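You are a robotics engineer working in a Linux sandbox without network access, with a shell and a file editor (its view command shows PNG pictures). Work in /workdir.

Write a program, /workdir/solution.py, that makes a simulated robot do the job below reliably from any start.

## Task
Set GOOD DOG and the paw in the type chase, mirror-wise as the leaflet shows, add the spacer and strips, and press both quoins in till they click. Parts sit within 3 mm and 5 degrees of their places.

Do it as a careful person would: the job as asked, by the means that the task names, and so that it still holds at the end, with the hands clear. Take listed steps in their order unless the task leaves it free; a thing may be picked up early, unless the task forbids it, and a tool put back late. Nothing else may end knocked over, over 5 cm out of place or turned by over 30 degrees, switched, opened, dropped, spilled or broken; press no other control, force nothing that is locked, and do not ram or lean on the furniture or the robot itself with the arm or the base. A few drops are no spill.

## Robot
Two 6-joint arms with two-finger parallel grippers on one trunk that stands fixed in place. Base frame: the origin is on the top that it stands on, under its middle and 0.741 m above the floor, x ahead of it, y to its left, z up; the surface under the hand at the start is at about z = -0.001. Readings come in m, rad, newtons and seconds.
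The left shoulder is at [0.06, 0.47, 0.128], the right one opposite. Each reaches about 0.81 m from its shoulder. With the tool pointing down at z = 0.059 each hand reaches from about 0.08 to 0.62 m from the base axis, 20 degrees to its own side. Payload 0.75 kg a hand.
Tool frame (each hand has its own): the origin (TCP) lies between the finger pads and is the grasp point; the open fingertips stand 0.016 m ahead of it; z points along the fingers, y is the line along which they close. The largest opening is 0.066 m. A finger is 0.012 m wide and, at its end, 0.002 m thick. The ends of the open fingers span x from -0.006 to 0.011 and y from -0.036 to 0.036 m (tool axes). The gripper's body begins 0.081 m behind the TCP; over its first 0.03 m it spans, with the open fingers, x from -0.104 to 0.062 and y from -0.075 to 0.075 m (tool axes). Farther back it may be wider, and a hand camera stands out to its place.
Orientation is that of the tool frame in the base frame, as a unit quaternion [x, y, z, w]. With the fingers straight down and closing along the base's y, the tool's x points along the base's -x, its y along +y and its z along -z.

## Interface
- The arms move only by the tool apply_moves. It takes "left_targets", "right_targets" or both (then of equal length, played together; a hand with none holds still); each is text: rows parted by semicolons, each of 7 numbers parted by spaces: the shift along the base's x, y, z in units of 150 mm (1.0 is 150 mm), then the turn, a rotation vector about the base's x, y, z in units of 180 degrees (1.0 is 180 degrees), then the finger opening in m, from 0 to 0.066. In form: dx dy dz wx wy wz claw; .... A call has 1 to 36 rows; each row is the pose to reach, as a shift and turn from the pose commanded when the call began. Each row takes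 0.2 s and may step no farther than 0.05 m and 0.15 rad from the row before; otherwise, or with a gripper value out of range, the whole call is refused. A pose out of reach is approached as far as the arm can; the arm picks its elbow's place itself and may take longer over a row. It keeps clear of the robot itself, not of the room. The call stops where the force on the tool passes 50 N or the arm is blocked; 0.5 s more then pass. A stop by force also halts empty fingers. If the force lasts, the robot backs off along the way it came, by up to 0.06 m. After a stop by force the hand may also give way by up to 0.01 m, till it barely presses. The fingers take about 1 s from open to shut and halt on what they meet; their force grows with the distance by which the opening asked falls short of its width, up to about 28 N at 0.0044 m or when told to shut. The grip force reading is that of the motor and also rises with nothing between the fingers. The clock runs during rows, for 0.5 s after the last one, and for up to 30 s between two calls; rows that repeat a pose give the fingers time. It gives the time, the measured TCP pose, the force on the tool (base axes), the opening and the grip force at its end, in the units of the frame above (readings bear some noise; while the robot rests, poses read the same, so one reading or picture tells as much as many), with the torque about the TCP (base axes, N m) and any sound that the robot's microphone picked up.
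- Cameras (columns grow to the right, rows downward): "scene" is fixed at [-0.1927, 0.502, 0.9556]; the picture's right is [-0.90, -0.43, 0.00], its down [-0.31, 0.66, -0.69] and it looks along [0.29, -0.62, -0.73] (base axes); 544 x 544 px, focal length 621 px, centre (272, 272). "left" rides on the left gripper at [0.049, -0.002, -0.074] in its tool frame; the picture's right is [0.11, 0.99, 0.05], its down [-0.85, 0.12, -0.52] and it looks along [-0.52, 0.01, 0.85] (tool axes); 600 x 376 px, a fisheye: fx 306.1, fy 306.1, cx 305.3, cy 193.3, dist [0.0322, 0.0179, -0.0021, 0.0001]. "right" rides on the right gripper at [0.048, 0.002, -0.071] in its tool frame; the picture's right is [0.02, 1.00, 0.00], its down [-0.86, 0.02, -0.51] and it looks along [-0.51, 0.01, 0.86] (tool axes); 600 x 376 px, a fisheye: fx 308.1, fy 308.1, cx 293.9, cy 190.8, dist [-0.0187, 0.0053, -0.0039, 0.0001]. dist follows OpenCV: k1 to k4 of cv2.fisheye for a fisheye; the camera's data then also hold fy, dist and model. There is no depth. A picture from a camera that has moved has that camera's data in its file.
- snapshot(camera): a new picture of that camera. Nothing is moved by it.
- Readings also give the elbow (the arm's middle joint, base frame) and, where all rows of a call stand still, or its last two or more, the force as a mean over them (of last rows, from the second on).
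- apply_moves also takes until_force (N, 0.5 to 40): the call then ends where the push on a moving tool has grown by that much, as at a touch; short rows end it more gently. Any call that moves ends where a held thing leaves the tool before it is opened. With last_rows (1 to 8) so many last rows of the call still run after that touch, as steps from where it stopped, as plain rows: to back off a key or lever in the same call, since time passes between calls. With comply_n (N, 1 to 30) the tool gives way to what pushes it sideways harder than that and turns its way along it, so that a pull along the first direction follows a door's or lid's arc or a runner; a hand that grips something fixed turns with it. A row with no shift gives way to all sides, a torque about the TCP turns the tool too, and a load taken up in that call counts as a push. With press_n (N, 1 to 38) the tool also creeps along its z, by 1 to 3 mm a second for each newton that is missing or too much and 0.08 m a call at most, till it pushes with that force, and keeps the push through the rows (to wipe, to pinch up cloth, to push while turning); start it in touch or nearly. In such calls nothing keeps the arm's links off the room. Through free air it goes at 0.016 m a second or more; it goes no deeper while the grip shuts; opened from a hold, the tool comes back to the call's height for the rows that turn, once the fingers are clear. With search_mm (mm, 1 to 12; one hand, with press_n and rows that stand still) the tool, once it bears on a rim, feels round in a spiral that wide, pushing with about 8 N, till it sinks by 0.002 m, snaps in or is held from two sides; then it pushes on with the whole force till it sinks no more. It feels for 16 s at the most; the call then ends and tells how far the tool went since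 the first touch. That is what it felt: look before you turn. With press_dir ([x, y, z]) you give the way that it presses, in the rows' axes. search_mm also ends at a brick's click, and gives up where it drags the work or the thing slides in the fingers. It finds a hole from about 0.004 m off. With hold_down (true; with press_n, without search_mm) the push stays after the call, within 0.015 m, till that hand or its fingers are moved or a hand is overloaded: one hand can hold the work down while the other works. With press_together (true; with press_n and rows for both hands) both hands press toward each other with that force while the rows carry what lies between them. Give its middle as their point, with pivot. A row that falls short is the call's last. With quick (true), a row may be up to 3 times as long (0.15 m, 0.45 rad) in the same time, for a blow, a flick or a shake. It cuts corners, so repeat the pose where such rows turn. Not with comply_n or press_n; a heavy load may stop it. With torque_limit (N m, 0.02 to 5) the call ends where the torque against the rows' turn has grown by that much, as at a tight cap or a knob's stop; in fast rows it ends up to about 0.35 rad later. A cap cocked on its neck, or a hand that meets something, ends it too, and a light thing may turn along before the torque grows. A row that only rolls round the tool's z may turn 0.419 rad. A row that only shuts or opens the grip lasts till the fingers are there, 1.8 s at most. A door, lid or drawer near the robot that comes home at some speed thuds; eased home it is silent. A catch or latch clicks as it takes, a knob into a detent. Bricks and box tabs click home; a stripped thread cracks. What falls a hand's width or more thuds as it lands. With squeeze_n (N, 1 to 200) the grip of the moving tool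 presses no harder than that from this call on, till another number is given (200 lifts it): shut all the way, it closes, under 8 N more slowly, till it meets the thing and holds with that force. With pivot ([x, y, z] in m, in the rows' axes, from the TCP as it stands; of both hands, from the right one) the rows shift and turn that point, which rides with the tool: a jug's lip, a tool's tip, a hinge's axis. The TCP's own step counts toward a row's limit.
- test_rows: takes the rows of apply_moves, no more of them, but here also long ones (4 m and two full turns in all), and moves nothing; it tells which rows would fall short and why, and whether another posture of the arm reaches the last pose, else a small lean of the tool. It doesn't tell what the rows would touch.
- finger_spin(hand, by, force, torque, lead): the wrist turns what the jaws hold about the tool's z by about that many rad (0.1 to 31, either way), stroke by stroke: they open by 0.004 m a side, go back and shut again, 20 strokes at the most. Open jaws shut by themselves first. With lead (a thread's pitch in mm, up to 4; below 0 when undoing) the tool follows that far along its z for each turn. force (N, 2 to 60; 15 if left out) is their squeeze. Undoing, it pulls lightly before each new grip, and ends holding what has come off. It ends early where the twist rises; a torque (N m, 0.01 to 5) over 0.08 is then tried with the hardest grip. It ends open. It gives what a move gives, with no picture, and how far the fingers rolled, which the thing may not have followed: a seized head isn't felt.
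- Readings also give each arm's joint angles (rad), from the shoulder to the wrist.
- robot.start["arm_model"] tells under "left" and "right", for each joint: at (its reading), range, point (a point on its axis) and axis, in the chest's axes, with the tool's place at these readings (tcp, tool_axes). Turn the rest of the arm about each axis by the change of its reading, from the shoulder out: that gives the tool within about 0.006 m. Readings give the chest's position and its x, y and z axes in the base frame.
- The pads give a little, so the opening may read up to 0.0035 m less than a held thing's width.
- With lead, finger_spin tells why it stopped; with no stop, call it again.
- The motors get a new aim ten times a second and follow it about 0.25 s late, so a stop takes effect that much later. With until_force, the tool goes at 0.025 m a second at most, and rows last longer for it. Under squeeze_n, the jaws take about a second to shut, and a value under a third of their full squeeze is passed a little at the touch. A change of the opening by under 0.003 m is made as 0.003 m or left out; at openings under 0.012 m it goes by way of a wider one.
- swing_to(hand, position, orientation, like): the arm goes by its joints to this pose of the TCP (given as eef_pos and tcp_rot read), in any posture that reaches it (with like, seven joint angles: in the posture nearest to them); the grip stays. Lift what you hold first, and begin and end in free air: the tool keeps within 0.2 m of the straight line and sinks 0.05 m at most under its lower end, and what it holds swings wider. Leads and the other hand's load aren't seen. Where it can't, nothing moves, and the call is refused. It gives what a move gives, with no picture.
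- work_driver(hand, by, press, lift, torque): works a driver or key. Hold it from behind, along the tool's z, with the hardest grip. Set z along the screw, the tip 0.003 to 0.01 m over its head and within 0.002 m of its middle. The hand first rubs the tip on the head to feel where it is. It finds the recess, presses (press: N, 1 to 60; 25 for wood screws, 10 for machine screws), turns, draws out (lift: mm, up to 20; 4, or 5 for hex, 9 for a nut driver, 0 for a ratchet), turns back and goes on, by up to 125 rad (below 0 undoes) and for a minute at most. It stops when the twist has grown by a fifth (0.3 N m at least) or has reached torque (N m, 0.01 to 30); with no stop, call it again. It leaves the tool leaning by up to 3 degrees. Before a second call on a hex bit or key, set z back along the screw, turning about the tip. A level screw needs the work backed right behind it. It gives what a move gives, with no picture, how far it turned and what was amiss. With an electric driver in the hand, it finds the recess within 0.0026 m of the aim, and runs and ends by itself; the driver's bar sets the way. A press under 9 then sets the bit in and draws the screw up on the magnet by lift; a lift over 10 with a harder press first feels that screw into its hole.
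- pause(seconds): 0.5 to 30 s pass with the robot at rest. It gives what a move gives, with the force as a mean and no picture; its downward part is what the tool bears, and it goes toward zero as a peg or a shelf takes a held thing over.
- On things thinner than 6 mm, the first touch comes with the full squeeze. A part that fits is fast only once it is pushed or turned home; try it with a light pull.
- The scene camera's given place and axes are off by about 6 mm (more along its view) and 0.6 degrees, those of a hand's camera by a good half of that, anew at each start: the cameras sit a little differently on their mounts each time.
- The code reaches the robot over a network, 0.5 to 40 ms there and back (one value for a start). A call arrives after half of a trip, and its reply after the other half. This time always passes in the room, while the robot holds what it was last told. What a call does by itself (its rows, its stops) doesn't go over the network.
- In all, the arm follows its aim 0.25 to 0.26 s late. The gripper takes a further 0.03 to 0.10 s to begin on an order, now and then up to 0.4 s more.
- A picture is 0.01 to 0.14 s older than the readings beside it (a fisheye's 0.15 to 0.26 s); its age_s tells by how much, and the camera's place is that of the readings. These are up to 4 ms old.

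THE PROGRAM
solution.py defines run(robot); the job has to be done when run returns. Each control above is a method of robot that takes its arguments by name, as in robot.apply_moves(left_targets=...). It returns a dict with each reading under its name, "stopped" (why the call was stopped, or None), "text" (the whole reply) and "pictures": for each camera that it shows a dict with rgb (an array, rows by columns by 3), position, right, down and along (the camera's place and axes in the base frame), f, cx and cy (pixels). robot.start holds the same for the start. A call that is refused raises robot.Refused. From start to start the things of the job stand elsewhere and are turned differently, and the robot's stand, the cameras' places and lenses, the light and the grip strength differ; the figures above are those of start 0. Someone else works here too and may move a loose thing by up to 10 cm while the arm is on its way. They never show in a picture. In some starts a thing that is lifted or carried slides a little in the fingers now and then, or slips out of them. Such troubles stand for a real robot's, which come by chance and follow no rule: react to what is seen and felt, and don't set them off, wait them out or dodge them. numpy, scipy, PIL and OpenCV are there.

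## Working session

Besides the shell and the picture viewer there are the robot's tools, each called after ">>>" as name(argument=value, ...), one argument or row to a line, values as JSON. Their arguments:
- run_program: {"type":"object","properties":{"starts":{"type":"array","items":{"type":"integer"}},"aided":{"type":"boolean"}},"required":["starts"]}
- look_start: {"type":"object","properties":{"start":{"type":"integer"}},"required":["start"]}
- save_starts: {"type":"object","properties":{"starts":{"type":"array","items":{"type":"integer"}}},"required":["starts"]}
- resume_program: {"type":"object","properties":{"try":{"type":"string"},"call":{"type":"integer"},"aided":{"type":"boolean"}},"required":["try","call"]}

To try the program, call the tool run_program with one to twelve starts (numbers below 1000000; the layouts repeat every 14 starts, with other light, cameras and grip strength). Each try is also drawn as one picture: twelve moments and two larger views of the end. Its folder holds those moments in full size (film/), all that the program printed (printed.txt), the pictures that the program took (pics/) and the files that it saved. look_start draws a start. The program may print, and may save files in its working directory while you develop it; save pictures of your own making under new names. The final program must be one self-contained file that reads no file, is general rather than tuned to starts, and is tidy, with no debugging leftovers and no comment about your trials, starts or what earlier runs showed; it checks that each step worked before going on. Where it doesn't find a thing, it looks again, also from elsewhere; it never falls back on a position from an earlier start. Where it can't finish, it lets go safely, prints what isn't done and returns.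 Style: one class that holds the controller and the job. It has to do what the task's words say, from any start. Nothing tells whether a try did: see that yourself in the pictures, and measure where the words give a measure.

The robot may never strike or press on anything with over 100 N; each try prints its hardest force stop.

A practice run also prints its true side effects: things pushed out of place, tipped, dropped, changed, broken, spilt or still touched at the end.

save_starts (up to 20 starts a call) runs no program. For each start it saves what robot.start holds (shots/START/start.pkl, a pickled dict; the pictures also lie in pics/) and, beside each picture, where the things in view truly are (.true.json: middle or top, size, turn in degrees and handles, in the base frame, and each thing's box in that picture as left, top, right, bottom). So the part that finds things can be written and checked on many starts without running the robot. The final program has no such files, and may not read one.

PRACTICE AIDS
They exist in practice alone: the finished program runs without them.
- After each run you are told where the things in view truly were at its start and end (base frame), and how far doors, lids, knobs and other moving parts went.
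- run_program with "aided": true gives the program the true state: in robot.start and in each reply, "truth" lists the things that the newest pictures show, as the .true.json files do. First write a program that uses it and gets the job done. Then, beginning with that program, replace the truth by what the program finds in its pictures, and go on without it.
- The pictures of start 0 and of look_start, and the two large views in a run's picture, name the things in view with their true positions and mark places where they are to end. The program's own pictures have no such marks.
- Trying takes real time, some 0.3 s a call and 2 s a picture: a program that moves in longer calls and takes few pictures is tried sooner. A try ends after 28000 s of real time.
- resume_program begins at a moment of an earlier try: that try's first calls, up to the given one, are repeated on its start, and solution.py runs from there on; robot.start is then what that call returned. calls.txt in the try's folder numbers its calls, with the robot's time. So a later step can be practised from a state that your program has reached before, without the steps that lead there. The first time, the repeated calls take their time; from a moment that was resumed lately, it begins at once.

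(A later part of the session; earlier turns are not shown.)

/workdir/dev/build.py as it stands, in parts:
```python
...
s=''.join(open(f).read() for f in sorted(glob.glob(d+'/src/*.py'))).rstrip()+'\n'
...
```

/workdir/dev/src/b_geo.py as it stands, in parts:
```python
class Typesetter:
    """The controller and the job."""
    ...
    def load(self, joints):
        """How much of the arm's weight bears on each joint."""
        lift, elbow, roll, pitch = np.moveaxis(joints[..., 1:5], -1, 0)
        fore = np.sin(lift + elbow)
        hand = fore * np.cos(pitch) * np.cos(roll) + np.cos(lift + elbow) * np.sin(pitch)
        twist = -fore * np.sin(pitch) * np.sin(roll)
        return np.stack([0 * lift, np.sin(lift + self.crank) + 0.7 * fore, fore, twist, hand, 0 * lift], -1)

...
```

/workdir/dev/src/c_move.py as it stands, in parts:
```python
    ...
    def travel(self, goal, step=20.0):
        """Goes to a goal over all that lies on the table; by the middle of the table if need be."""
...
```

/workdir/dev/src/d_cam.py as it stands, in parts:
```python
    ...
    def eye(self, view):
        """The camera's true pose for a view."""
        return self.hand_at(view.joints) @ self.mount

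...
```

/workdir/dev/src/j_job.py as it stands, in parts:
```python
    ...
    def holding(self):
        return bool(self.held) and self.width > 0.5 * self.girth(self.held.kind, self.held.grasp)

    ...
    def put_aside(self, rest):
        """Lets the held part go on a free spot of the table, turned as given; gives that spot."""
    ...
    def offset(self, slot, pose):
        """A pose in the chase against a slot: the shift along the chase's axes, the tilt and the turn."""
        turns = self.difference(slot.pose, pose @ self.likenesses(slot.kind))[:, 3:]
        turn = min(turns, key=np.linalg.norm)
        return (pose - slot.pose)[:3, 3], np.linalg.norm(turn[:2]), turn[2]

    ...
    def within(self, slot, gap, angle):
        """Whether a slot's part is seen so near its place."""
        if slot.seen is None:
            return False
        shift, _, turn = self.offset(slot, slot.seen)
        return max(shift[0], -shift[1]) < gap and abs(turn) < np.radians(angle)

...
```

```bash
cd /workdir/dev && cat src/g_find.py src/h_survey.py src/i_plan.py
```

```text
    # ------------------------------------------------------------------ finding parts

    def read_signs(self, view, plane, half):
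        """Guesses (kind, pose) of blocks whose faces lie in a square of a plane, from the signs' looks."""
        image, seen = self.plan_view(view, plane, half + 16 * self.scale, self.scale)
        shade = np.log(image[..., 0] + 5)
        radius = np.hypot(*np.mgrid[-16:17, -16:17])
        ring, rim = np.float32((radius > 6) & (radius < 10.5)), np.float32((radius > 11.8) & (radius < 14))
        darker = cv2.filter2D(shade, -1, rim / rim.sum() - ring / ring.sum())
        darker *= cv2.erode(np.uint8(seen), np.uint8(radius < 12.5))
        peaks = (darker > 0.08) & (darker == cv2.dilate(darker, np.ones((13, 13))))
        guesses = []
        for row, column in np.argwhere(peaks[16:-16, 16:-16]):
            patches = np.lib.stride_tricks.sliding_window_view(shade[row:row + 33, column:column + 33], (25, 25))
            likeness = self.normalised(patches) @ np.vstack([self.shapes[kind].stamps for kind in TYPE]).T
            down, across, which, turn = np.unravel_index(likeness.argmax(), (9, 9, len(TYPE), 72))
            if likeness.max() > 0.68:
                x, y = (np.array([column + across, row + down]) + 12 - len(shade) // 2) * self.scale
                depth = (SIZES["O"][2] + RELIEF) / 2 * self.scale
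                guesses.append((TYPE[which], plane @ self.frame((x, y, -depth), Z * np.radians(5 * turn))))
        return guesses

    def spot_bars(self, view, plane, half):
        """Guesses (kind, pose) of plain parts in a square of a level plane, from patches of colour."""
        pitch = 1.25
        image, seen = self.plan_view(view, plane, half, pitch)
        logs = np.log((cv2.GaussianBlur(image, (0, 0), 0.7) + 4) / (self.white + 4))
        eye = self.eye(view)[:3, 3]
        finder = cv2.MSER_create(delta=3, min_area=150, max_area=3000, max_variation=0.5)
        finder.setPass2Only(True)
        inner = cv2.erode(np.uint8(seen), np.ones((5, 5), np.uint8), borderValue=0)
        guesses = []
        for tint, kinds in (((-1, 0, 1), ["spacer"]), ((-1, 1.6, -0.6), ["long quoin"]),
                            ((1.5, -1.2, -0.8), ["short strip", "long strip", "short quoin"])):
            strength = np.uint8(np.clip(70 + 60 * logs @ tint, 1, 255) * seen)
            for region in finder.detectRegions(strength)[0]:
                if not inner[region[:, 1], region[:, 0]].all():
                    continue
                middle, sides, angle = cv2.minAreaRect(region)
                place = (np.array(middle) - len(image) // 2) * pitch
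                pose = plane @ self.frame((*place, 0), Z * np.radians(angle + 90 * (sides[0] < sides[1])))
                slant = self.apply(np.linalg.inv(pose), eye)
                for kind in kinds:
                    outline = self.size(kind)[:2] + self.size(kind)[2] * abs(slant[:2] / slant[2])
                    misfit = np.max(abs(np.sort(sides)[::-1] * pitch + 1 - outline) / (5 + 0.1 * outline))
                    if misfit < 1:
                        guesses.append((misfit, kind, pose))
        kept = []
        for _, kind, pose in sorted(guesses, key=lambda guess: guess[0]):
            if all(kind != other or self.apart(pose, place) > 8 for other, place in kept):
                kept.append((kind, pose))
        return [(kind, self.slid(pose, eye, plane[2, 3] - 10 + self.size(kind)[2] / 2)) for kind, pose in kept]

    @staticmethod
    def apart(a, b):
        return np.linalg.norm(a[:2, 3] - b[:2, 3])

    def slid(self, pose, eye, height):
        """The pose moved along its line of sight to a height."""
        ray = pose[:3, 3] - eye
        return self.frame(ray * (height - pose[2, 3]) / ray[2]) @ pose

    def colours(self, view, points):
        """The colours of those of the points that are in sight, with the chase's grey bed as white."""
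        pixels = self.project(self.apply(np.linalg.inv(self.eye(view)), points))
        return np.float32(self.sample(view.image, pixels) / self.white)[self.in_sight(view, pixels)]

    @staticmethod
    def tinted(kind, colours):
        """Which pixels of a picture have the colour of this kind of part."""
        hue, saturation, _ = cv2.split(cv2.cvtColor(np.float32(colours), cv2.COLOR_RGB2HSV))
        (first, last), (least, most) = COLOURS[kind]
        return ((hue - first) % 360 < last - first) & (saturation > least) & (saturation <= most)

    def coloured_like(self, view, kind, pose):
        """Whether the picture shows the colour of this kind of part at this pose."""
        x, y = np.mgrid[-0.42:0.43:0.07, -0.3:0.31:0.15].reshape(2, -1)
        points = np.stack([x, y * (1.45 if kind in TYPE else 1), 0 * x + 0.5 * (pose[2, 2] > 0.7)], -1) * SIZES[kind]
        if kind in TYPE:
            near = [self.sign(kind, *(points + 1.5 * way).T[:2]) for way in (X, Y, -X, -Y)]
            points = points[~np.any(near, axis=0)]
        colours = self.colours(view, self.apply(pose, points * self.scale))
        return len(colours) > 0 and self.tinted(kind, colours[None]).mean() > 0.6

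    def measure(self, view, kind, guesses, spread, solids=(), reach=4):
        """Fits a part to the picture within some pixels of one of the guesses; gives None if it isn't there."""
        blurs = [blur for blur in (9, 6, 4, 3, 2, 1.3, 0.9) if blur <= reach]
        fits = [self.fit(view, self.shapes[kind], guess, spread, blurs[skip:], solids)
                for guess, skip in product(guesses.reshape(-1, 4, 4), range(0, len(blurs) - 1, 3))]
        found = max(fits, key=lambda each: each.support)
        if found.support < 0.5 or not self.coloured_like(view, kind, found.pose):
            return None
        found.kind = kind
        found.distance = np.linalg.norm((found.pose - self.eye(view))[:3, 3])
        return found

    def detect(self, view, spot, half):
        """The parts that stand on the table in a square round a spot."""
        guesses = self.read_signs(view, self.frame((*spot[:2], self.table + self.size("O")[2] + RELIEF / 2)), half)
        guesses += self.spot_bars(view, self.frame((*spot[:2], self.table + 10)), half + 30)
        found = []
        for kind, guess in guesses:
            if self.on_table(kind, guess, 12):
                turns = self.frame(turn=np.outer(np.radians(np.arange(-30, 46, 15) if kind == "O" else 0), Z))
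                found.append(self.measure(view, kind, guess @ turns, (6, 3, 0.01, 0.2),
                                          [(self.chase_shape, self.chase)], 2 if kind in TYPE else 4))
        found = [each for each in found
                 if each and each.merit > 0.62 and each.share > 0.6 and self.on_table(each.kind, each.pose, 5)]
        return [each for each in found if not any(
            other.merit * other.count > each.merit * each.count and self.overlap(each, other) for other in found)]

    def overlap(self, part, other):
        """Whether the middle of one of two parts lies on the other."""
        return any(self.room(a.pose[None, :3, 3], [(self.shapes[b.kind], b.pose)]) < 4
                   for a, b in ((part, other), (other, part)))

    def on_table(self, kind, pose, slack):
        """Whether a part lies within reach, outside the chase and before the leaflet."""
        place = pose[:3, 3]
        outside = abs(self.apply(np.linalg.inv(self.chase), place)[:2]) / self.scale - (HALF_X + WALL, HALF_Y + WALL)
        before = (self.leaflet[:3, 3] - place) @ self.leaflet[:3, 0] > 5
        return before and outside.max() > SIZES[kind][1] / 2 - slack and np.linalg.norm(place - self.shoulder) < 800

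    def room(self, points, solids):
        """How far sideways the nearest of the points (last axis but one) is from solids that reach up to it."""
        least = np.full(points.shape[:-1], 99.0)
        for shape, pose in solids:
            for box in shape.boxes * self.scale:
                corners = self.apply(pose, list(product(*box.T)))
                middle, sides, angle = cv2.minAreaRect(np.float32(corners[:, :2]))
                axes = self.frame(turn=Z * np.radians(angle))[:2, :2]
                beyond = abs((points[..., :2] - middle) @ axes) - np.divide(sides, 2)
                low = points[..., 2] < corners[:, 2].max() + 1
                least = np.where(low, np.minimum(least, np.maximum(beyond[..., 0], beyond[..., 1])), least)
        return least.min(-1)

    def forme(self, chase=np.eye(4), but=None):
        """The chase and what is set in it, as solids."""
        parts = [(self.shapes[slot.kind], chase @ slot.seen) for slot in self.slots
                 if slot.seen is not None and slot is not but]
        return [(self.chase_shape, chase), *parts]

    def things(self, but=None):
        """All that is known to be on the table, as solids."""
        return self.forme(self.chase) + [(self.shapes[part.kind], part.pose) for part in self.loose if part is not but]

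    def survey(self, views):
        """Learns from the views of the chase what is white, where the leaflet stands and what lies near."""
        bed = self.apply(self.chase, [(x, y, 0) for x, y in product((-30, 0, 30), (-15, 0, 15))])
        self.white = np.median(np.vstack([self.colours(view, bed) for view in views]), axis=0)
        plane = self.frame((self.chase[0, 3] + 240, self.chase[1, 3] - 30, self.table))
        images, seen = map(np.array, zip(*(self.plan_view(view, plane, 160, 2) for view in views)))
        logs = np.log((images + 4) / (self.white + 4))
        known = seen.any(0)
        tint = (np.ptp(logs, axis=-1) * seen).sum(0)[known] / seen.sum(0)[known]
        y, x = 2.0 * np.argwhere(known).T - 160
        paper = np.where(tint < 0.6 * np.median(tint[x < -135]), 1.0, -0.6)
        lines = []
        for yaw in np.radians(np.arange(-20, 21)):
            ahead = x * np.cos(yaw) + y * np.sin(yaw)
            order = np.argsort(-ahead)
            gain = np.cumsum(paper[order])
            lines.append((gain.max(), yaw, ahead[order[gain.argmax()]]))
        _, yaw, ahead = max(lines)
        self.leaflet = plane @ self.frame(turn=Z * yaw) @ self.frame(ahead * X, LEAFLET_LEAN * Y)
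        for view in views:
            self.observe(view, self.eye(view)[:3, 3], 200)

    def observe(self, view, spot, half):
        """Brings the list of loose parts up to date with what a view shows in a square round a spot."""
        found = self.detect(view, spot, half)
        for part in found:
            twins = [each for each in self.loose if self.overlap(each, part)]
            if all(each.pose[2, 2] > 0.99 and part.merit > each.merit + (part.distance - each.distance - 40) / 1000
                   for each in twins):
                self.forget(*twins)
                self.loose.append(part)
        return found

    def forget(self, *parts):
        self.loose = [each for each in self.loose if all(each is not part for part in parts)]

    def look_at(self, spot, distance, yaw=0.3, lean=0.0):
        """Takes a picture of a spot, as near as may be along yaw and leaning so far from straight above."""
        outward = (spot - self.shoulder) * (1, 1, 0) / np.linalg.norm((spot - self.shoulder)[:2])
        ways = list(product(np.radians(np.arange(-180, 180, 20)), np.arange(-6, 7) / 10))
        poses = np.array([self.viewpoint(spot, distance, yaw + turn, lean + more * np.cross(Z, outward), 80)
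                          for turn, more in ways])
        costs = np.abs(ways) @ (1, 5) + np.maximum(0, 10 - self.clearance(poses))
        self.opening = OPEN
        if costs.min() < 25:
            self.travel(poses[costs.argmin()])
        return self.look()

    def doubt(self, part):
        """How often a part like this was looked for here from close by, in vain."""
        return sum(each.kind == part.kind and self.apart(each.pose, part.pose) < 12 for each in self.doubts)

    def search(self, wanted, near):
        """Looks over the table, from a spot outward and then once more from other sides, for kinds of parts."""
        stations = [(np.array((*near[:2], self.table)), 290, 0.3)]
        for distance, yaw, shift in ((290, 0.3, 0), (220, 1.6, 50)):
            spots = [np.array((x, y + shift, self.table)) for x, y in SEARCH_SPOTS]
            while spots:
                spots.sort(key=lambda spot: np.linalg.norm(spot - stations[-1][0]) + np.linalg.norm(spot - near))
                stations.append((spots.pop(0), distance, yaw))
        for spot, distance, yaw in stations:
            kinds = [part.kind for part in self.loose if not self.doubt(part)]
            if all(kinds.count(kind) >= wanted.count(kind) for kind in wanted):
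                break
            self.observe(self.look_at(spot, distance, yaw), spot, 200)

    # ------------------------------------------------------------------ finding a part that has fallen

    def spot_outlines(self, view, kind, spot):
        """Guesses at the pose of a part that lies on any face near a spot, from outlines filled with its colour."""
        eye = self.eye(view)[:3, 3]
        faces = self.frame(turn=np.pi / 2 * np.array([0 * X, X, Y][:3 if kind in TYPE else 2]))
        guesses = []
        for yaw in np.radians(np.arange(0, 180, 3)):
            plane = self.frame((*spot[:2], self.table + 25), Z * yaw)
            image, seen = self.plan_view(view, plane, 130)
            filled = np.float32(self.tinted(kind, image / self.white) & seen)
            logs = np.log(cv2.GaussianBlur(image, (0, 0), 1) + 5)
            down, across = np.linalg.norm(np.gradient(logs, axis=(0, 1)), axis=-1)
            ends, sides = (np.clip(12 * (a - 1.5 * b), 0.02, 1) * seen for a, b in ((across, down), (down, across)))
            for face, lift in product(faces, (0, 12, 27)):
                size = abs(face[:3, :3]) @ self.size(kind)
                top = self.table + lift + size[2]
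                a, b = np.int32(size[:2] / 2 * (eye[2] - plane[2, 3]) / (eye[2] - top) + 0.5)
                end, side = cv2.blur(ends, (5, 2 * b - 1)), cv2.blur(sides, (2 * a - 1, 3))
                score = np.minimum(cv2.blur(filled, (2 * a - 1, 2 * b - 1)), 0.8) ** 4
                score *= np.roll(end, a, 1) * np.roll(end, -a, 1) * np.roll(side, b, 0) * np.roll(side, -b, 0)
                for _ in range(3):
                    _, best, _, pixel = cv2.minMaxLoc(score)
                    cv2.circle(score, pixel, 12, 0, -1)
                    pose = self.slid(plane @ self.frame((*np.subtract(pixel, 130), 0)), eye, top)
                    guesses.append((best, self.raised(pose, -size[2] / 2) @ face))
        kept = []
        for _, pose in sorted(guesses, key=lambda guess: -guess[0]):
            if len(kept) < 40 and sum(self.apart(pose, other) < 9 for other in kept) < 4:
                kept.append(pose)
        return kept

    def lies_free(self, kind, pose):
        """Whether a part may lie at this pose: over the table, and not inside another thing."""
        core = self.apply(pose, np.outer((-0.25, 0, 0.25), self.size(kind) * X)) + 3 * Z
        before = (self.leaflet[:3, 3] - pose[:3, 3]) @ self.leaflet[:3, 0] > 0
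        return before and -5 < self.corners(kind, pose)[:, 2].min() - self.table < 38 and self.room(core, self.things()) > 1

    def trace(self, kind, spot):
        """Finds a part that was let go over a spot, however it has come to lie; gives None if it isn't there."""
        spot = np.array((*spot[:2], self.table + 10))
        views = [self.look_at(spot, 200, 0.9, lean) for lean in (0.45 * X + 0.1 * Y, -0.3 * X - 0.35 * Y, 0 * X)][::-1]
        shape, things = self.shapes[kind], [solid for solid in self.things() if self.apart(solid[1], self.frame(spot)) < 220]
        guesses = [(shape.body, pose) for pose in self.spot_outlines(views[0], kind, spot)]
        for lift in (22, 36, 50):
            signs = self.read_signs(views[0], self.frame((*spot[:2], self.table + lift * self.scale)), 110)
            guesses += [(shape, pose) for sign, pose in signs if sign == kind]
        tilts = self.frame(turn=0.4 * np.array([0 * X, X, -X, Y, -Y, Z, -Z]) * np.clip(40 / np.max(SIZES[kind]), X, 1))
        fits = [self.fit(views[0], each, pose @ tilt, (8, 10, 0.25, 0.2), (4, 3, 2, 1.3, 0.9), things)
                for (each, pose), tilt in product(guesses, tilts)]
        bodies = []
        for found in sorted(fits, key=lambda each: -each.merit - 0.2 * each.share):
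            alike = [self.apart(found.pose, pose) < 4 and abs(found.pose[:3, :3].T @ pose[:3, :3]).max(0).min() > 0.99
                     for pose in bodies]
            if len(bodies) < 5 and found.merit > 0.4 and not any(alike) and self.lies_free(kind, found.pose):
                bodies.append(found.pose)
        turns = [turn for turn in self.frame(turn=Rotation.create_group("O").as_rotvec())
                 if np.ptp(abs(turn[:3, :3]) @ SIZES[kind] - SIZES[kind]) < 18]
        best = Record(evidence=0.0, merit=0.0)
        for pose, turn in product(bodies, turns):
            fits = [Record(pose=pose @ turn)]
            for view in views[::-1] + views[:0:-1]:
                fits.append(self.fit(view, shape, fits[-1].pose, (1.5, 1.5, 0.05, 0.05), (3, 1.7, 0.9), things))
            found = Record(kind=kind, pose=fits[-1].pose, merit=np.mean([each.merit for each in fits[-3:]]), distance=0,
                           evidence=sum(each.count * (each.merit - 0.45) for each in fits[-3:]))
            if (found.evidence > best.evidence and self.lies_free(kind, found.pose)
                    and self.coloured_like(views[0], kind, found.pose)):
                best = found
        if best.merit < 0.55:
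            return None
        self.loose.append(best)
        return best

    # ------------------------------------------------------------------ planning a hold

    def finger_points(self, width):
        """Points all over the ends of both fingers, in the hand's frame."""
        points = []
        for side, rise in product((-1, 1), range(0, 31, 2)):
            near, far, outer = self.finger_corners(width, side, rise)
            points += [near + a * (far - near) + b * (outer - near) for a, b in product((0, 0.5, 1), (0, 1))]
        return np.array(points)

    def girth(self, kind, grasp):
        """A part's width between the fingers; a grasp is the hand's pose in the part's frame."""
        return self.size(kind)[abs(grasp[:3, 1]).argmax()]

    def holds_for_chase(self, part):
        """The ways to take a part straight to the chase. A strip is held at its end, where the chase has room."""
        length, _, height = self.size(part.kind)
        if part.kind in TYPE:
            ways = product((0, 90, 180, 270), [0], [8.5])
        elif "quoin" in part.kind:
            ways = product((90, 270), [0], [7])
        elif "strip" in part.kind:
            ways = product((0, 180), [length / 2 - 6], [7])
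        else:
            ways = product((0, 180), (0, 0.2 * length, 0.4 * length), [8])
        for (yaw, along, depth), tilt, turn in product(ways, TILTS, self.likenesses(part.kind)):
            place = along, 0, height / 2 - depth + 3 * abs(np.sin(tilt))
            grasp = self.frame(place, Z * np.radians(yaw)) @ self.frame(turn=Y * tilt) @ DOWN
            yield Record(pose=part.pose @ turn, grasp=grasp, rest=None, cost=2 * abs(tilt) + 4 * tilt ** 2 + along / 30)

    def holds_for_table(self, part):
        """The ways to take a part to a free spot, and how it is let go there: as it lies, or tipped toward upright."""
        face = abs(part.pose[2, :3]).argmax()
        up = np.eye(3)[face] * np.sign(part.pose[2, face])
        axis = X if face == 2 else np.cross(Z, up)
        level = self.frame(turn=Rotation.from_matrix(np.transpose([np.cross(axis, up), axis, up])).as_rotvec())
        shallow = max(0, self.size(part.kind)[face] / 2 - 7)
        ways = [(yaw, shallow, 0, 8 if up[2] > 0 else 22) for yaw in (0, 90, 180, 270)]
        if up[2] <= 0:
            ways += [(yaw, 0, 82, 6) for yaw in (0, 180)] + [(yaw, -3.5, 62, 9) for yaw in (90, 270)]
        for (yaw, height, tip, cost), tilt in product(ways, TILTS):
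            grasp = level @ self.frame(height * Z, Z * np.radians(yaw)) @ self.frame(turn=Y * tilt) @ DOWN
            rest = self.frame(turn=Y * np.radians(tip)) @ np.linalg.inv(level)
            if self.girth(part.kind, grasp) < OPEN - 6:
                yield Record(pose=part.pose, grasp=grasp, rest=rest, cost=cost + self.slant(rest @ grasp) ** 2)

    @staticmethod
    def slant(hand):
        return np.arccos(np.clip(-hand[..., 2, 2], -1, 1))

    def tightness(self, *hands):
        """What it costs that the arm comes near the room or itself at these poses."""
        clear = np.min([self.clearance(each) for each in hands], axis=0)
        return 0.3 * np.maximum(0, 12 - clear) + np.maximum(0, -clear)

    def landing(self, slot, grasp):
        """The pose in the chase nearest to a slot at which a part and the fingers have room; and what room lacks."""
        if "quoin" in slot.kind:
            return slot.pose, 0.0
        fingers = self.apply(slot.pose @ grasp, self.finger_points(self.girth(slot.kind, grasp)))
        outline = self.apply(slot.pose, self.shapes[slot.kind].edges[:, 0] * self.scale)
        right, down = np.array([HALF_X, HALF_Y]) * self.scale - (outline[:, :2] * (1, -1)).max(0) - BEHIND
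        shifts = np.array(list(product(np.geomspace(MARGIN, min(right, 20), 14),
                                       -np.geomspace(MARGIN, min(down, 20), 14), [0])))
        rooms = [self.room(points + shifts[:, None], self.forme(but=slot))
                 for points in (outline[outline[:, 2] < 1], fingers[fingers[:, 2] < fingers[:, 2].min() + 20])]
        lack = (1, 0.3) @ np.maximum(0, MARGIN - np.array(rooms))
        best = np.argmin(lack + 0.02 * abs(shifts).sum(1))
        return self.frame(shifts[best]) @ slot.pose, lack[best]

    def plan_hold(self, part, slot):
        """Chooses a hold that suits both where a part lies and where it has to go."""
        holds = [*self.holds_for_chase(part), *self.holds_for_table(part)]
        hands = np.array([hold.pose @ hold.grasp for hold in holds])
        costs = self.tightness(hands, self.raised(hands, 40), self.backed(hands)) + self.slant(hands) ** 2
        costs += [hold.cost for hold in holds] + 0.3 * abs(self.joints_for(hands)[:, 5] - self.joints[5])
        others = [solid for solid in self.things(but=part) if self.apart(solid[1], part.pose) < 190]
        best, least = None, np.inf
        for index in np.argsort(costs):
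            hold, hand, cost = holds[index], hands[index], costs[index]
            if cost > least:
                break
            if hold.rest is None:
                pose, lack = self.landing(slot, hold.grasp)
                there = self.chase @ pose @ hold.grasp
                cost += 3 * lack + self.tightness(there) + 0.15 * abs(self.joints_for(there) - self.joints_for(hand))[5]
            for spare, extra in ((14, 0), (8, 0.5), (4, 2)):
                opening = min(self.girth(part.kind, hold.grasp) + spare, OPEN)
                fingers = self.apply(hand, self.finger_points(opening))
                room = min(self.room(fingers, others), fingers[:, 2].min() - self.table + 1)
                total = cost + extra + np.maximum(0, 3 - room) + 2 * np.maximum(0, -room)
                if total < least:
                    best, least, hold.opening = hold, total, opening
        return best
```

```bash
cd /workdir/dev && cat hook.py x2.py t.py build.py ed.py; cat off.py
```

```text
import pickle as _pk, copy as _cp, time as _tm, traceback as _tb, sys as _sys
np.set_printoptions(suppress=True,linewidth=200,precision=2)
def _d(e): return ' '.join('%.1f'%x for x in np.r_[e[:3],np.degrees(e[3:])])
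class _Spy:
    def __init__(s,r): s._r=r; s.start=r.start; s.Refused=r.Refused; s.truth=r.start.get('truth'); s.n=0; s.calls=[]
    def __getattr__(s,k):
        def f(**a):
            o=getattr(s._r,k)(**a); s.n+=1
            if o.get('truth'): s.truth=o['truth']
            s.calls.append((s.n,k,a,{x:y for x,y in o.items() if x not in('pictures','truth')}))
            return o
        return f
class Dev(Typesetter):
    def __init__(s,r):
        s.pdrop=s.pwild=0; s.rng=np.random.default_rng(); s.log=[]; s.ctl=[]; s.out=open('trace.txt','w'); r=_Spy(r)
        if 'START0' in globals(): rep=r.start; r.start=START0; super().__init__(r); s.reply=rep; restore(s)
        else: super().__init__(r)
    def say(s,*a): print('[%d/%d %.0fs]'%(s.robot.n,len(s.log)-1,s.reply['time']),*a,file=s.out,flush=True)
    def state(s): return _cp.deepcopy({k:v for k,v in s.__dict__.items() if k not in('robot','log','out','reply','chase_shape','shapes','sightings','ctl','rng','pdrop','pwild')})
    def look(s):
        v=super().look()
        s.log.append(dict(image=v.image.astype(np.uint8),joints=v.joints,width=v.width,truth=s.robot.truth,n=s.robot.n,by=_sys._getframe(1).f_code.co_name,state=s.state()))
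        return v
    def move(s,*g,**k):
        r=super().move(*g,**k); by=_sys._getframe(1).f_code.co_name
        if by in('settle','travel'): by=_sys._getframe(2).f_code.co_name+'.'+by
        s.say(' mv',by,(s.hand-g[-1])[:3,3].round(1),'w%.1f'%s.width,'' if r else 'FAILED'); return r
    def send(s,c,**k):
        if s.holding() and len(c)>4 and s.opening==0 and s.rng.random()<s.pdrop*len(c):
            super().send(c[:s.rng.integers(1,len(c))]); s.say('DROP',s.held.kind,s.apply(np.linalg.inv(s.chase),s.carried()[:3,3]).round())
            if s.rng.random()<s.pwild and s.lowest(s.hand)>s.table+35:
                c0=s.command; ax=s.rng.normal(size=3)*(1,1,0); ax*=s.rng.uniform(.3,.9)/np.linalg.norm(ax); ax=s.carried()[:3,:3]@(ax*(1,min(1,26/SIZES[s.held.kind][0]),1))
                W=[s.frame(c0[:3,3]+Z*25*min(1,u*2),ax*u)@s.frame(-c0[:3,3])@c0 for u in np.linspace(0,1,9)]
                super().send(W); s.opening=OPEN; super().send([s.command]*3); s.opening=0; super().send([s.command]*3)
            else: s.opening=min(OPEN,s.width+7); super().send([s.command]*3); s.opening=0; super().send([s.command]*3)
            s.ctl.append((s.robot.n,s.state())); return False
        r=super().send(c,**k)
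        ex=[l for l in s.reply['text'].split('\n') if not l.startswith(('time','left','right_','chest','right joints','stops so','hardest'))]
        if ex: s.say('TEXT',ex)
        s.ctl.append((s.robot.n,s.state()))
        return r
    def measure(s,v,kind,g,*a,**k):
        r=super().measure(v,kind,g,*a,**k); by=_sys._getframe(1).f_code.co_name
        if by=='recognise': by=_sys._getframe(2).f_code.co_name
        if by!='detect': s.say('meas',by,kind,r and ('%.2f/%.2f'%(r.merit,r.share),_d(s.difference(g.reshape(-1,4,4)[0],r.pose))))
        return r
    def plan_hold(s,p,slot):
        r=super().plan_hold(p,slot); h=r.pose@r.grasp
        s.say('plan',p.kind,p.pose[:3,3].round(),'cost %.1f tilt %.0f yaw %.0f clear %.0f spare %.0f'%(r.cost,np.degrees(s.slant(h)),np.degrees(s.yaw_of(h@DOWN)),s.clearance(h),r.opening-s.girth(p.kind,r.grasp)),'' if r.rest is None else 'ASIDE %.0f'%np.degrees(s.slant(r.rest@r.grasp))); return r
    def advance(s,slot):
        s.ctl.append((s.robot.n,s.state()))
        s.say('STEP',slot.kind,slot.steps,None if slot.seen is None else _d(s.difference(slot.pose,slot.seen))); super().advance(slot)
    def trace(s,kind,spot):
        t=_tm.process_time(); r=super().trace(kind,spot); T=[x for x in s.robot.truth or [] if {'D':'r d b','O':'r o b','G':'r g b','short strip':'short wood','long strip':'long wood'}.get(kind,kind) in x['name']]
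        s.say('TRACE',kind,np.round(spot),r and (r.pose[:3,3].round(),r.pose[2,:3],'%.2f'%r.merit),'%.0fs'%(_tm.process_time()-t),[(x['centre'],x['tilt']) for x in T]); return r
    def chase_in(s,*a,**k):
        r=super().chase_in(*a,**k); s.say(' chase',_sys._getframe(1).f_code.co_name,_d(s.difference(s.chase,r))); return r
    def dump(s):
        for l in s.log: l['image']=cv2.imencode('.png',l['image'])[1]
        _pk.dump(dict(log=s.log,start=s.robot.start,state=s.state(),sightings=s.sightings,calls=s.robot.calls,ctl=s.ctl),open('log.pkl','wb'))
def run(robot):
    s=Dev(robot); t=_tm.time(); c=_tm.process_time()
    try: main(s)
    except Exception as e: print(repr(e)[:150]); s.say(_tb.format_exc())
    s.dump(); print('real %.0f cpu %.0f looks %d'%(_tm.time()-t,_tm.process_time()-c,len(s.log)))
def main(s):
    s.pdrop,s.pwild=PDROP
    if not s.slots: s.prepare()
    s.say(round(s.scale,4),s.calibration[15:19],[(p.kind,round(float(p.merit),2)) for p in s.loose])
    s.set_forme()
    print([x.steps for x in s.slots],np.abs([s.offset(x,x.seen)[0] for x in s.slots]).max(0))
    s.travel(s.home)
PDROP=0.008,0.4
from off import *
s=load('022_start146'); s.doubts=[]; s.held=None; L=s.D['log']; s.reply=s.D['calls'][200][3]
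for i in [i for i,l in enumerate(L) if l['by']=='approach'][::3]:
    v=view(s,i,True); tip=s.frame(s.apply(s.hand_at(v.joints),40*Z)); p=min(s.loose,key=lambda p:s.apart(p.pose,tip))
    for q in s.loose: q.merit=q.support
    sl=[x for x in s.slots if x.seen is None][0]; s.look=lambda:v
    t=time.time(); p=s.confirm(p); t1=time.time(); h=s.plan_hold(p,sl); print(p.kind,h.cost,h.rest,h.opening,t1-t,time.time()-t1)
    s.look_at=lambda *a:v; s.forget(p); t=time.time(); r=s.trace(p.kind,p.pose[:3,3]); print(r and (r.merit,s.difference(p.pose,r.pose)),time.time()-t)
s.move=lambda *a,**k:True; s.grip=lambda o:0; s.held=NS(kind=p.kind,grasp=h.grasp); t=time.time(); print(s.put_aside(np.eye(4)),time.time()-t)
import sys,glob,os
d=os.path.dirname(os.path.abspath(__file__))
s=''.join(open(f).read() for f in sorted(glob.glob(d+'/src/*.py'))).rstrip()+'\n'
open(d+'/sol.py','w').write(s)
for f in sys.argv[1:]: s+='\n\n'+open(d+'/'+f).read()
open(d+'/../solution.py','w').write(s)
compile(s,'solution.py','exec')
def sub(p,*pairs):
    t=open('src/'+p).read()
    for a,b in zip(pairs[::2],pairs[1::2]):
        assert t.count(a)==1,(p,a,t.count(a)); t=t.replace(a,b)
    open('src/'+p,'w').write(t)
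def cut(p,a,b,new):
    t=open('src/'+p).read(); i=t.index(a); j=t.index(b,i) if b else len(t); open('src/'+p,'w').write(t[:i]+new+t[j:])
import pickle,glob,cv2,numpy as np,time,sys
from types import SimpleNamespace as NS
import sol
from sol import *
np.set_printoptions(suppress=True,linewidth=200,precision=2)
def load(d,final=True):
    f=glob.glob('/workdir/runs/*'+d+'/log.pkl'); D=pickle.load(open(sorted(f)[-1],'rb'))
    s=Typesetter(NS(start=D['start'])); s.__dict__.update(D['state']); s.D=D; s.sightings=D['sightings']
    return s
def view(s,i,state=False):
    l=s.D['log'][i]
    if state: s.__dict__.update(l['state'])
    return NS(image=cv2.imdecode(l['image'],1).astype(np.float32),joints=l['joints'],width=l['width'],clear=s.clear_of_fingers(l['width']),truth=l['truth'])
def br(im,top=None):
    top=top or np.percentile(im,99.5)*1.05
    return np.ascontiguousarray(np.clip(255*(np.maximum(im,0)/top)**0.7,0,255).astype(np.uint8)[:,:,::-1])
def grid(ims,n,f='a'):
    ims=list(ims)+[ims[0]*0]*(-len(ims)%n); cv2.imwrite('/workdir/v/%s.png'%f,np.vstack([np.hstack(ims[j:j+n]) for j in range(0,len(ims),n)]))
def draw(s,v,im,shape,pose,col=(0,255,0),z=1):
    eye=s.eye(v); P=s.apply(pose,shape.edges[:,:2].mean(1)*s.scale); ok=~s.hidden(P,eye[:3,3],[(shape,pose)])
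    for p in s.project(s.apply(np.linalg.inv(eye),P[ok])): cv2.circle(im,tuple(np.int32(((p+.5)*z-.5)*16)),12,col,-1,cv2.LINE_AA,4)
names=['008_start0','008_start4']+['009_start%d'%i for i in (2,3,7,9,101,109,111,114,116,123,131,136)]
K={'letter d':'D','letter o':'O','letter g':'G','paw':'paw','blue line':'spacer','short wood':'short strip','long wood':'long strip','short quoin':'short quoin','long quoin':'long quoin'}
def setwhite(s,V): s.white=np.ones(3); s.white=np.median(np.vstack([s.colours(v,s.apply(s.chase,[(x,y,0) for x in(-20,0,20) for y in (-10,0,10)])) for v in V[3:11]]),0)
def moves(s):
    s.reply=s.robot.start; cmd=Typesetter(NS(start=s.robot.start)).command; seq=[]; q0=s.joints
    for n,k,a,o in s.D['calls']:
        if k!='apply_moves' or 'right_targets' not in a: continue
        rows=np.array([[float(x) for x in r.split()] for r in a['right_targets'].split(';')]); cs=[cmd]
        for r in rows:
            c=cmd.copy(); c[:3,3]+=r[:3]*150; c[:3,:3]=Rotation.from_rotvec(r[3:6]*np.pi).as_matrix()@cmd[:3,:3]; cs.append(c)
        s.reply=o; seq.append(NS(n=n,J=s.inverse(np.array(cs)),q0=q0,q=s.joints,f=np.array(o['right_contact_force']))); cmd=s.reading() if o['stopped'] else cs[-1]; q0=s.joints
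    return seq
```

```bash
cd /workdir/dev && sed -i "s/s.reply=s.D\['calls'\]\[200\]\[3\]/s.reply=[c for c in s.D['calls'] if c[1]=='apply_moves'][150][3]/" t.py && python3 build.py hook.py x2.py && time python3 t.py
```

```text
D 1.023102706761533 None 37.15354711514824 0.06512188911437988 0.018180131912231445
(np.float64(0.922525190511494), array([ 0.43, -0.34, -0.22, -0.03, -0.04, -0.  ])) 7.009977340698242
G 0.0 None 39.25841503470717 0.13342595100402832 0.04022049903869629
(np.float64(0.8228214847865192), array([ 0.  , -0.04,  0.09, -0.01,  0.  ,  0.  ])) 7.748635292053223
G 0.5943386542757833 None 39.25841503470717 0.06910943984985352 0.031058073043823242
(np.float64(0.8373747805647772), array([-0.03, -0.05, -0.  , -0.  ,  0.  , -0.  ])) 6.47397518157959
short strip 0.9225962237647631 None 28.734075436912516 0.0272367000579834 0.03626656532287598
(np.float64(0.5988957580447051), array([  25.01, -103.06,    3.67,   -2.15,    2.08,    0.14])) 5.420122385025024
long quoin 0.0 None 66.0 0.06408452987670898 0.015244722366333008
(np.float64(0.8108098253991809), array([-0.08, -0.07, -0.12, -0.  ,  0.02, -0.01])) 4.323246955871582
[ 311.61 -133.82   25.31] 0.0652470588684082
real	0m32.129s
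user	0m33.344s
sys	0m0.188s
```

```bash
cd /workdir/dev; ls ../runs | tail -20; ls ../runs/022_start146
```

```text
015_start0
016_start0
017_start0
018_start0
019_start0
020_start1
020_start11
020_start2
020_start4
020_start5
020_start8
021_start0
022_start146
022_start147
022_start149
022_start150
022_start152
022_start153
022_start4
022_start8
calls.txt
film
film.png
log.pkl
pics
printed.txt
solution.py
trace.txt
```

```bash
cd /workdir/dev && python3 - <<'E'
import pickle,glob
import numpy as np
for f in sorted(glob.glob('../runs/02[02]_*/log.pkl')):
    D=pickle.load(open(f,'rb'))
    P=[(t['centre'],t.get('turn')) for l in D['log'] for t in (l['truth'] or []) if 'chase' in t['name']]
    C=np.array([p[0] for p in P]); print(f[8:-8],np.ptp(C,axis=0))
print([t for t in D['log'][3]['truth'] if 'chase' in t['name']])
print([t['name'] for t in D['start']['truth']])
E
cat >> src/j_job.py <<'E'

    def withdraw(self):
        """Puts down what is still held and takes the hand clear of the work."""
        if self.holding():
            self.put_aside(np.eye(4))
        self.travel(self.home)

    def work(self):
        """Does the whole job and tells what, if anything, isn't done."""
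        for steps in ((self.prepare, self.set_forme), (self.withdraw,)):
            try:
                for step in steps:
                    step()
            except (RuntimeError, self.robot.Refused) as trouble:
                print(f"Stopped: {trouble}.")
        undone = [slot.kind for slot in self.slots if not (slot.done and self.within(slot, 3, 5))]
        if not self.slots:
            print("Not done: no part is set.")
        elif undone:
            print(f"Not done, as not seen in place: {', '.join(undone)}.")
        else:
            print("The forme is set and both quoins have clicked.")


def run(robot):
    Typesetter(robot).work()
E
cat > x2.py <<'E'
def main(s):
    s.pdrop,s.pwild=PDROP
    if s.slots: s.prepare=lambda:0
    s.work()
    print([x.steps for x in s.slots],np.abs([s.offset(x,x.seen)[0] for x in s.slots if x.seen is not None]).max(0))
PDROP=0.008,0.4
E
python3 build.py hook.py x2.py
```

```text
Traceback (most recent call last):
  File "<stdin>", line 6, in <module>
ValueError: zero-size array to reduction operation maximum which has no identity
```

```bash
cd /workdir/dev && python3 - <<'E'
import pickle,glob
import numpy as np
for f in sorted(glob.glob('../runs/022_*/log.pkl'))[:1]:
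    D=pickle.load(open(f,'rb'))
print(set(t['name'] for l in D['log'] for t in (l['truth'] or [])))
print(D['start']['truth'][0])
E
```

```text
{'short wooden strip', 'letter o block', 'leaflet', 'carousel deck', 'long wooden strip', 'red card dog', 'short quoin', 'long quoin', 'paw type block', 'green card dog', 'blue card dog', 'striped carousel roof', 'carousel ceiling', 'blue line spacer', 'letter d block', 'letter g block'}
{'name': 'letter d block', 'centre': [0.16, -0.34, 0.011], 'size': [0.023, 0.027, 0.025], 'yaw': -63.0, 'tilt': 0, 'foot_top_z': [-0.001, 0.023]}
```

>>> run_program(
  starts=[154,155,156,157],
  aided=true,
)

```text
start 154: the program ran to its end; ended at 1412 s after 754 calls; force stops 0; side effects: none; picture: runs/023_start154/film.png
truly, at the start (base frame, m): letter d block middle [0.051, -0.312, 0.011], turned -123.0 degrees; letter o block middle [0.186, -0.051, 0.011], turned 4.0 degrees; letter o block middle [0.133, -0.235, 0.011], turned 125.0 degrees; letter g block middle [0.165, 0.053, 0.011], turned -81.0 degrees; paw type block middle [0.085, -0.152, 0.011], turned 91.0 degrees; letter g block middle [0.233, 0.0, 0.011], turned -164.0 degrees; letter o block middle [0.109, -0.053, 0.011], turned -102.0 degrees; letter d block middle [0.232, -0.398, 0.011], turned -2.0 degrees; blue line spacer middle [0.334, 0.039, 0.008], turned -100.0 degrees; short wooden strip middle [0.196, -0.267, 0.008], turned -66.0 degrees; long wooden strip middle [0.39, 0.029, 0.008], turned -82.0 degrees; short quoin middle [0.391, -0.221, 0.011], turned -68.0 degrees; long quoin middle [0.31, -0.426, 0.011], turned -102.0 degrees; carousel deck middle [0.322, 0.398, 0.093], turned -93.0 degrees; carousel ceiling middle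 [0.431, 0.577, 0.015], turned -93.0 degrees; carousel pole middle [0.243, 0.55, 0.061], turned -93.0 degrees
truly, at the end (base frame, m): letter d block middle [0.287, -0.165, 0.018], turned -93.0 degrees; letter o block middle [0.329, -0.113, 0.018], turned -93.0 degrees; letter o block middle [0.328, -0.14, 0.018], turned 87.0 degrees; letter g block middle [0.29, -0.114, 0.018], turned -93.0 degrees; paw type block middle [0.291, -0.088, 0.018], turned -93.0 degrees; letter g block middle [0.327, -0.166, 0.018], turned -93.0 degrees; letter o block middle [0.289, -0.14, 0.018], turned -93.0 degrees; letter d block middle [0.331, -0.089, 0.018], turned -93.0 degrees; blue line spacer middle [0.309, -0.127, 0.014], turned -93.0 degrees; short wooden strip middle [0.306, -0.185, 0.014], turned -3.0 degrees; long wooden strip middle [0.268, -0.132, 0.014], turned -93.0 degrees; short quoin middle [0.305, -0.2, 0.017], turned -93.0 degrees; long quoin middle [0.253, -0.127, 0.017], turned 88.0 degrees; carousel deck middle [0.322, 0.398, 0.093], turned -93.0 degrees; carousel ceiling middle [0.431, 0.577, 0.015], turned -93.0 degrees; carousel pole middle [0.243, 0.55, 0.061], turned -93.0 degrees
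The forme is set and both quoins have clicked.
[3, 2, 2, 3, 3, 2, 2, 3, 2, 2, 2, 2, 6] [1.   0.82 0.  ]
real 1024 cpu 116 looks 172

start 155: the program ran to its end; ended at 1623 s after 815 calls; force stops 0; side effects: none; picture: runs/023_start155/film.png
truly, at the start (base frame, m): letter d block middle [0.206, -0.358, 0.008], turned -94.0 degrees; letter o block middle [0.183, -0.137, 0.008], turned -20.0 degrees; letter o block middle [0.197, -0.227, 0.008], turned 80.0 degrees; letter g block middle [0.145, 0.076, 0.008], turned -116.0 degrees; paw type block middle [0.147, -0.252, 0.008], turned 102.0 degrees; letter g block middle [0.261, 0.034, 0.008], turned -145.0 degrees; letter o block middle [0.139, -0.079, 0.008], turned -104.0 degrees; letter d block middle [0.393, -0.335, 0.008], turned -7.0 degrees; blue line spacer middle [0.344, 0.059, 0.005], turned -112.0 degrees; short wooden strip middle [0.331, -0.332, 0.005], turned -68.0 degrees; long wooden strip middle [0.423, 0.024, 0.005], turned -108.0 degrees; short quoin middle [0.407, -0.293, 0.007], turned -101.0 degrees; long quoin middle [0.407, -0.419, 0.007], turned -91.0 degrees; carousel pole middle [0.246, 0.54, 0.059], turned -91.0 degrees; carousel deck middle [0.33, 0.391, 0.091], turned -91.0 degrees; carousel ceiling middle [0.433, 0.574, 0.012], turned -91.0 degrees
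truly, at the end (base frame, m): letter d block middle [0.357, -0.098, 0.014], turned -91.0 degrees; letter o block middle [0.356, -0.122, 0.014], turned -91.0 degrees; letter o block middle [0.356, -0.148, 0.014], turned 89.0 degrees; letter g block middle [0.318, -0.123, 0.014], turned -91.0 degrees; paw type block middle [0.319, -0.098, 0.014], turned -91.0 degrees; letter g block middle [0.356, -0.173, 0.014], turned -91.0 degrees; letter o block middle [0.318, -0.148, 0.014], turned -91.0 degrees; letter d block middle [0.312, -0.175, 0.014], turned -93.0 degrees; blue line spacer middle [0.337, -0.134, 0.011], turned 89.0 degrees; short wooden strip middle [0.331, -0.332, 0.005], turned -68.0 degrees; long wooden strip middle [0.423, 0.024, 0.005], turned -108.0 degrees; short quoin middle [0.407, -0.293, 0.007], turned -101.0 degrees; long quoin middle [0.407, -0.419, 0.007], turned -91.0 degrees; carousel pole middle [0.246, 0.54, 0.059], turned -91.0 degrees; carousel deck middle [0.33, 0.391, 0.091], turned -91.0 degrees; carousel ceiling middle [0.433, 0.574, 0.012], turned -91.0 degrees
Stopped: the D would not go into its place.
Not done, as not seen in place: D, short strip, long strip, short quoin, long quoin.
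[3, 2, 2, 2, 5, 2, 2, 2, 17, 0, 0, 0, 0] [3.4 5.8 0. ]
real 1098 cpu 129 looks 165

start 156: the program ran to its end; ended at 1382 s after 730 calls; force stops 0; side effects: none; picture: runs/023_start156/film.png
truly, at the start (base frame, m): letter d block middle [0.213, -0.42, 0.006], turned -99.0 degrees; letter o block middle [0.416, -0.047, 0.006], turned -9.0 degrees; letter o block middle [0.229, -0.225, 0.006], turned 115.0 degrees; letter g block middle [0.218, 0.044, 0.006], turned -117.0 degrees; paw type block middle [0.14, -0.276, 0.006], turned 110.0 degrees; letter g block middle [0.334, 0.057, 0.006], turned 177.0 degrees; letter o block middle [0.32, -0.035, 0.006], turned -83.0 degrees; letter d block middle [0.347, -0.438, 0.006], turned -27.0 degrees; blue line spacer middle [0.493, -0.124, 0.002], turned -79.0 degrees; short wooden strip middle [0.239, -0.313, 0.002], turned -76.0 degrees; long wooden strip middle [0.495, 0.01, 0.002], turned -112.0 degrees; short quoin middle [0.472, -0.235, 0.005], turned -92.0 degrees; long quoin middle [0.464, -0.29, 0.005], turned -57.0 degrees; carousel pole middle [0.312, 0.505, 0.054], turned -94.0 degrees; carousel pole middle [0.315, 0.541, 0.054], turned -94.0 degrees; carousel pole middle [0.276, 0.507, 0.054], turned -94.0 degrees
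truly, at the end (base frame, m): letter d block middle [0.346, -0.213, 0.012], turned -94.0 degrees; letter o block middle [0.347, -0.187, 0.012], turned -94.0 degrees; letter o block middle [0.39, -0.16, 0.012], turned 86.0 degrees; letter g block middle [0.349, -0.16, 0.012], turned -94.0 degrees; paw type block middle [0.351, -0.134, 0.012], turned -94.0 degrees; letter g block middle [0.386, -0.215, 0.012], turned -94.0 degrees; letter o block middle [0.388, -0.188, 0.012], turned -94.0 degrees; letter d block middle [0.392, -0.134, 0.012], turned -94.0 degrees; blue line spacer middle [0.369, -0.174, 0.009], turned -94.0 degrees; short wooden strip middle [0.365, -0.234, 0.009], turned -4.0 degrees; long wooden strip middle [0.326, -0.178, 0.009], turned -94.0 degrees; short quoin middle [0.363, -0.25, 0.012], turned -94.0 degrees; long quoin middle [0.311, -0.173, 0.012], turned -94.0 degrees; carousel pole middle [0.312, 0.505, 0.054], turned -94.0 degrees; carousel pole middle [0.315, 0.541, 0.054], turned -94.0 degrees; carousel pole middle [0.276, 0.507, 0.054], turned -94.0 degrees
The forme is set and both quoins have clicked.
[2, 2, 3, 2, 2, 2, 2, 3, 2, 2, 2, 2, 2] [1.29 0.58 0.  ]
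real 1020 cpu 119 looks 196

start 157: the program ran to its end; ended at 987 s after 504 calls; force stops 0; side effects: none; picture: runs/023_start157/film.png
truly, at the start (base frame, m): letter d block middle [0.27, -0.43, 0.01], turned -105.0 degrees; letter o block middle [0.327, -0.017, 0.01], turned 9.0 degrees; letter o block middle [0.366, -0.314, 0.01], turned 78.0 degrees; letter g block middle [0.215, -0.018, 0.01], turned -114.0 degrees; paw type block middle [0.179, -0.279, 0.01], turned 105.0 degrees; letter g block middle [0.247, -0.086, 0.01], turned -172.0 degrees; letter o block middle [0.251, -0.162, 0.01], turned -84.0 degrees; letter d block middle [0.314, -0.391, 0.01], turned 3.0 degrees; blue line spacer middle [0.375, 0.034, 0.006], turned -90.0 degrees; short wooden strip middle [0.462, -0.329, 0.006], turned -64.0 degrees; long wooden strip middle [0.446, -0.001, 0.006], turned -100.0 degrees; short quoin middle [0.455, -0.269, 0.009], turned -92.0 degrees; long quoin middle [0.393, -0.417, 0.009], turned -99.0 degrees; carousel deck middle [0.347, 0.38, 0.093], turned -87.0 degrees; carousel pole middle [0.255, 0.523, 0.061], turned -87.0 degrees; leaflet middle [0.621, 0.393, 0.121], turned -87.0 degrees
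truly, at the end (base frame, m): letter d block middle [0.27, -0.43, 0.01], turned -105.0 degrees; letter o block middle [0.409, -0.154, 0.016], turned -87.0 degrees; letter o block middle [0.366, -0.314, 0.01], turned 78.0 degrees; letter g block middle [0.215, -0.018, 0.01], turned -114.0 degrees; paw type block middle [0.179, -0.279, 0.01], turned 105.0 degrees; letter g block middle [0.41, -0.181, 0.016], turned -87.0 degrees; letter o block middle [0.407, -0.126, 0.016], turned -87.0 degrees; letter d block middle [0.406, -0.101, 0.016], turned -87.0 degrees; blue line spacer middle [0.126, -0.101, 0.004], turned -120.0 degrees; short wooden strip middle [0.462, -0.329, 0.006], turned -64.0 degrees; long wooden strip middle [0.446, -0.001, 0.006], turned -100.0 degrees; short quoin middle [0.455, -0.269, 0.009], turned -92.0 degrees; long quoin middle [0.393, -0.417, 0.009], turned -99.0 degrees; carousel deck middle [0.347, 0.38, 0.093], turned -87.0 degrees; carousel pole middle [0.255, 0.523, 0.061], turned -87.0 degrees; leaflet middle [0.621, 0.393, 0.121], turned -87.0 degrees
Stopped: the spacer would not go into its place.
Not done, as not seen in place: spacer, paw, G, O, D, short strip, long strip, short quoin, long quoin.
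[2, 2, 3, 2, 17, 0, 0, 0, 0, 0, 0, 0, 0] [1.04 0.17 0.  ]
real 749 cpu 111 looks 115
```

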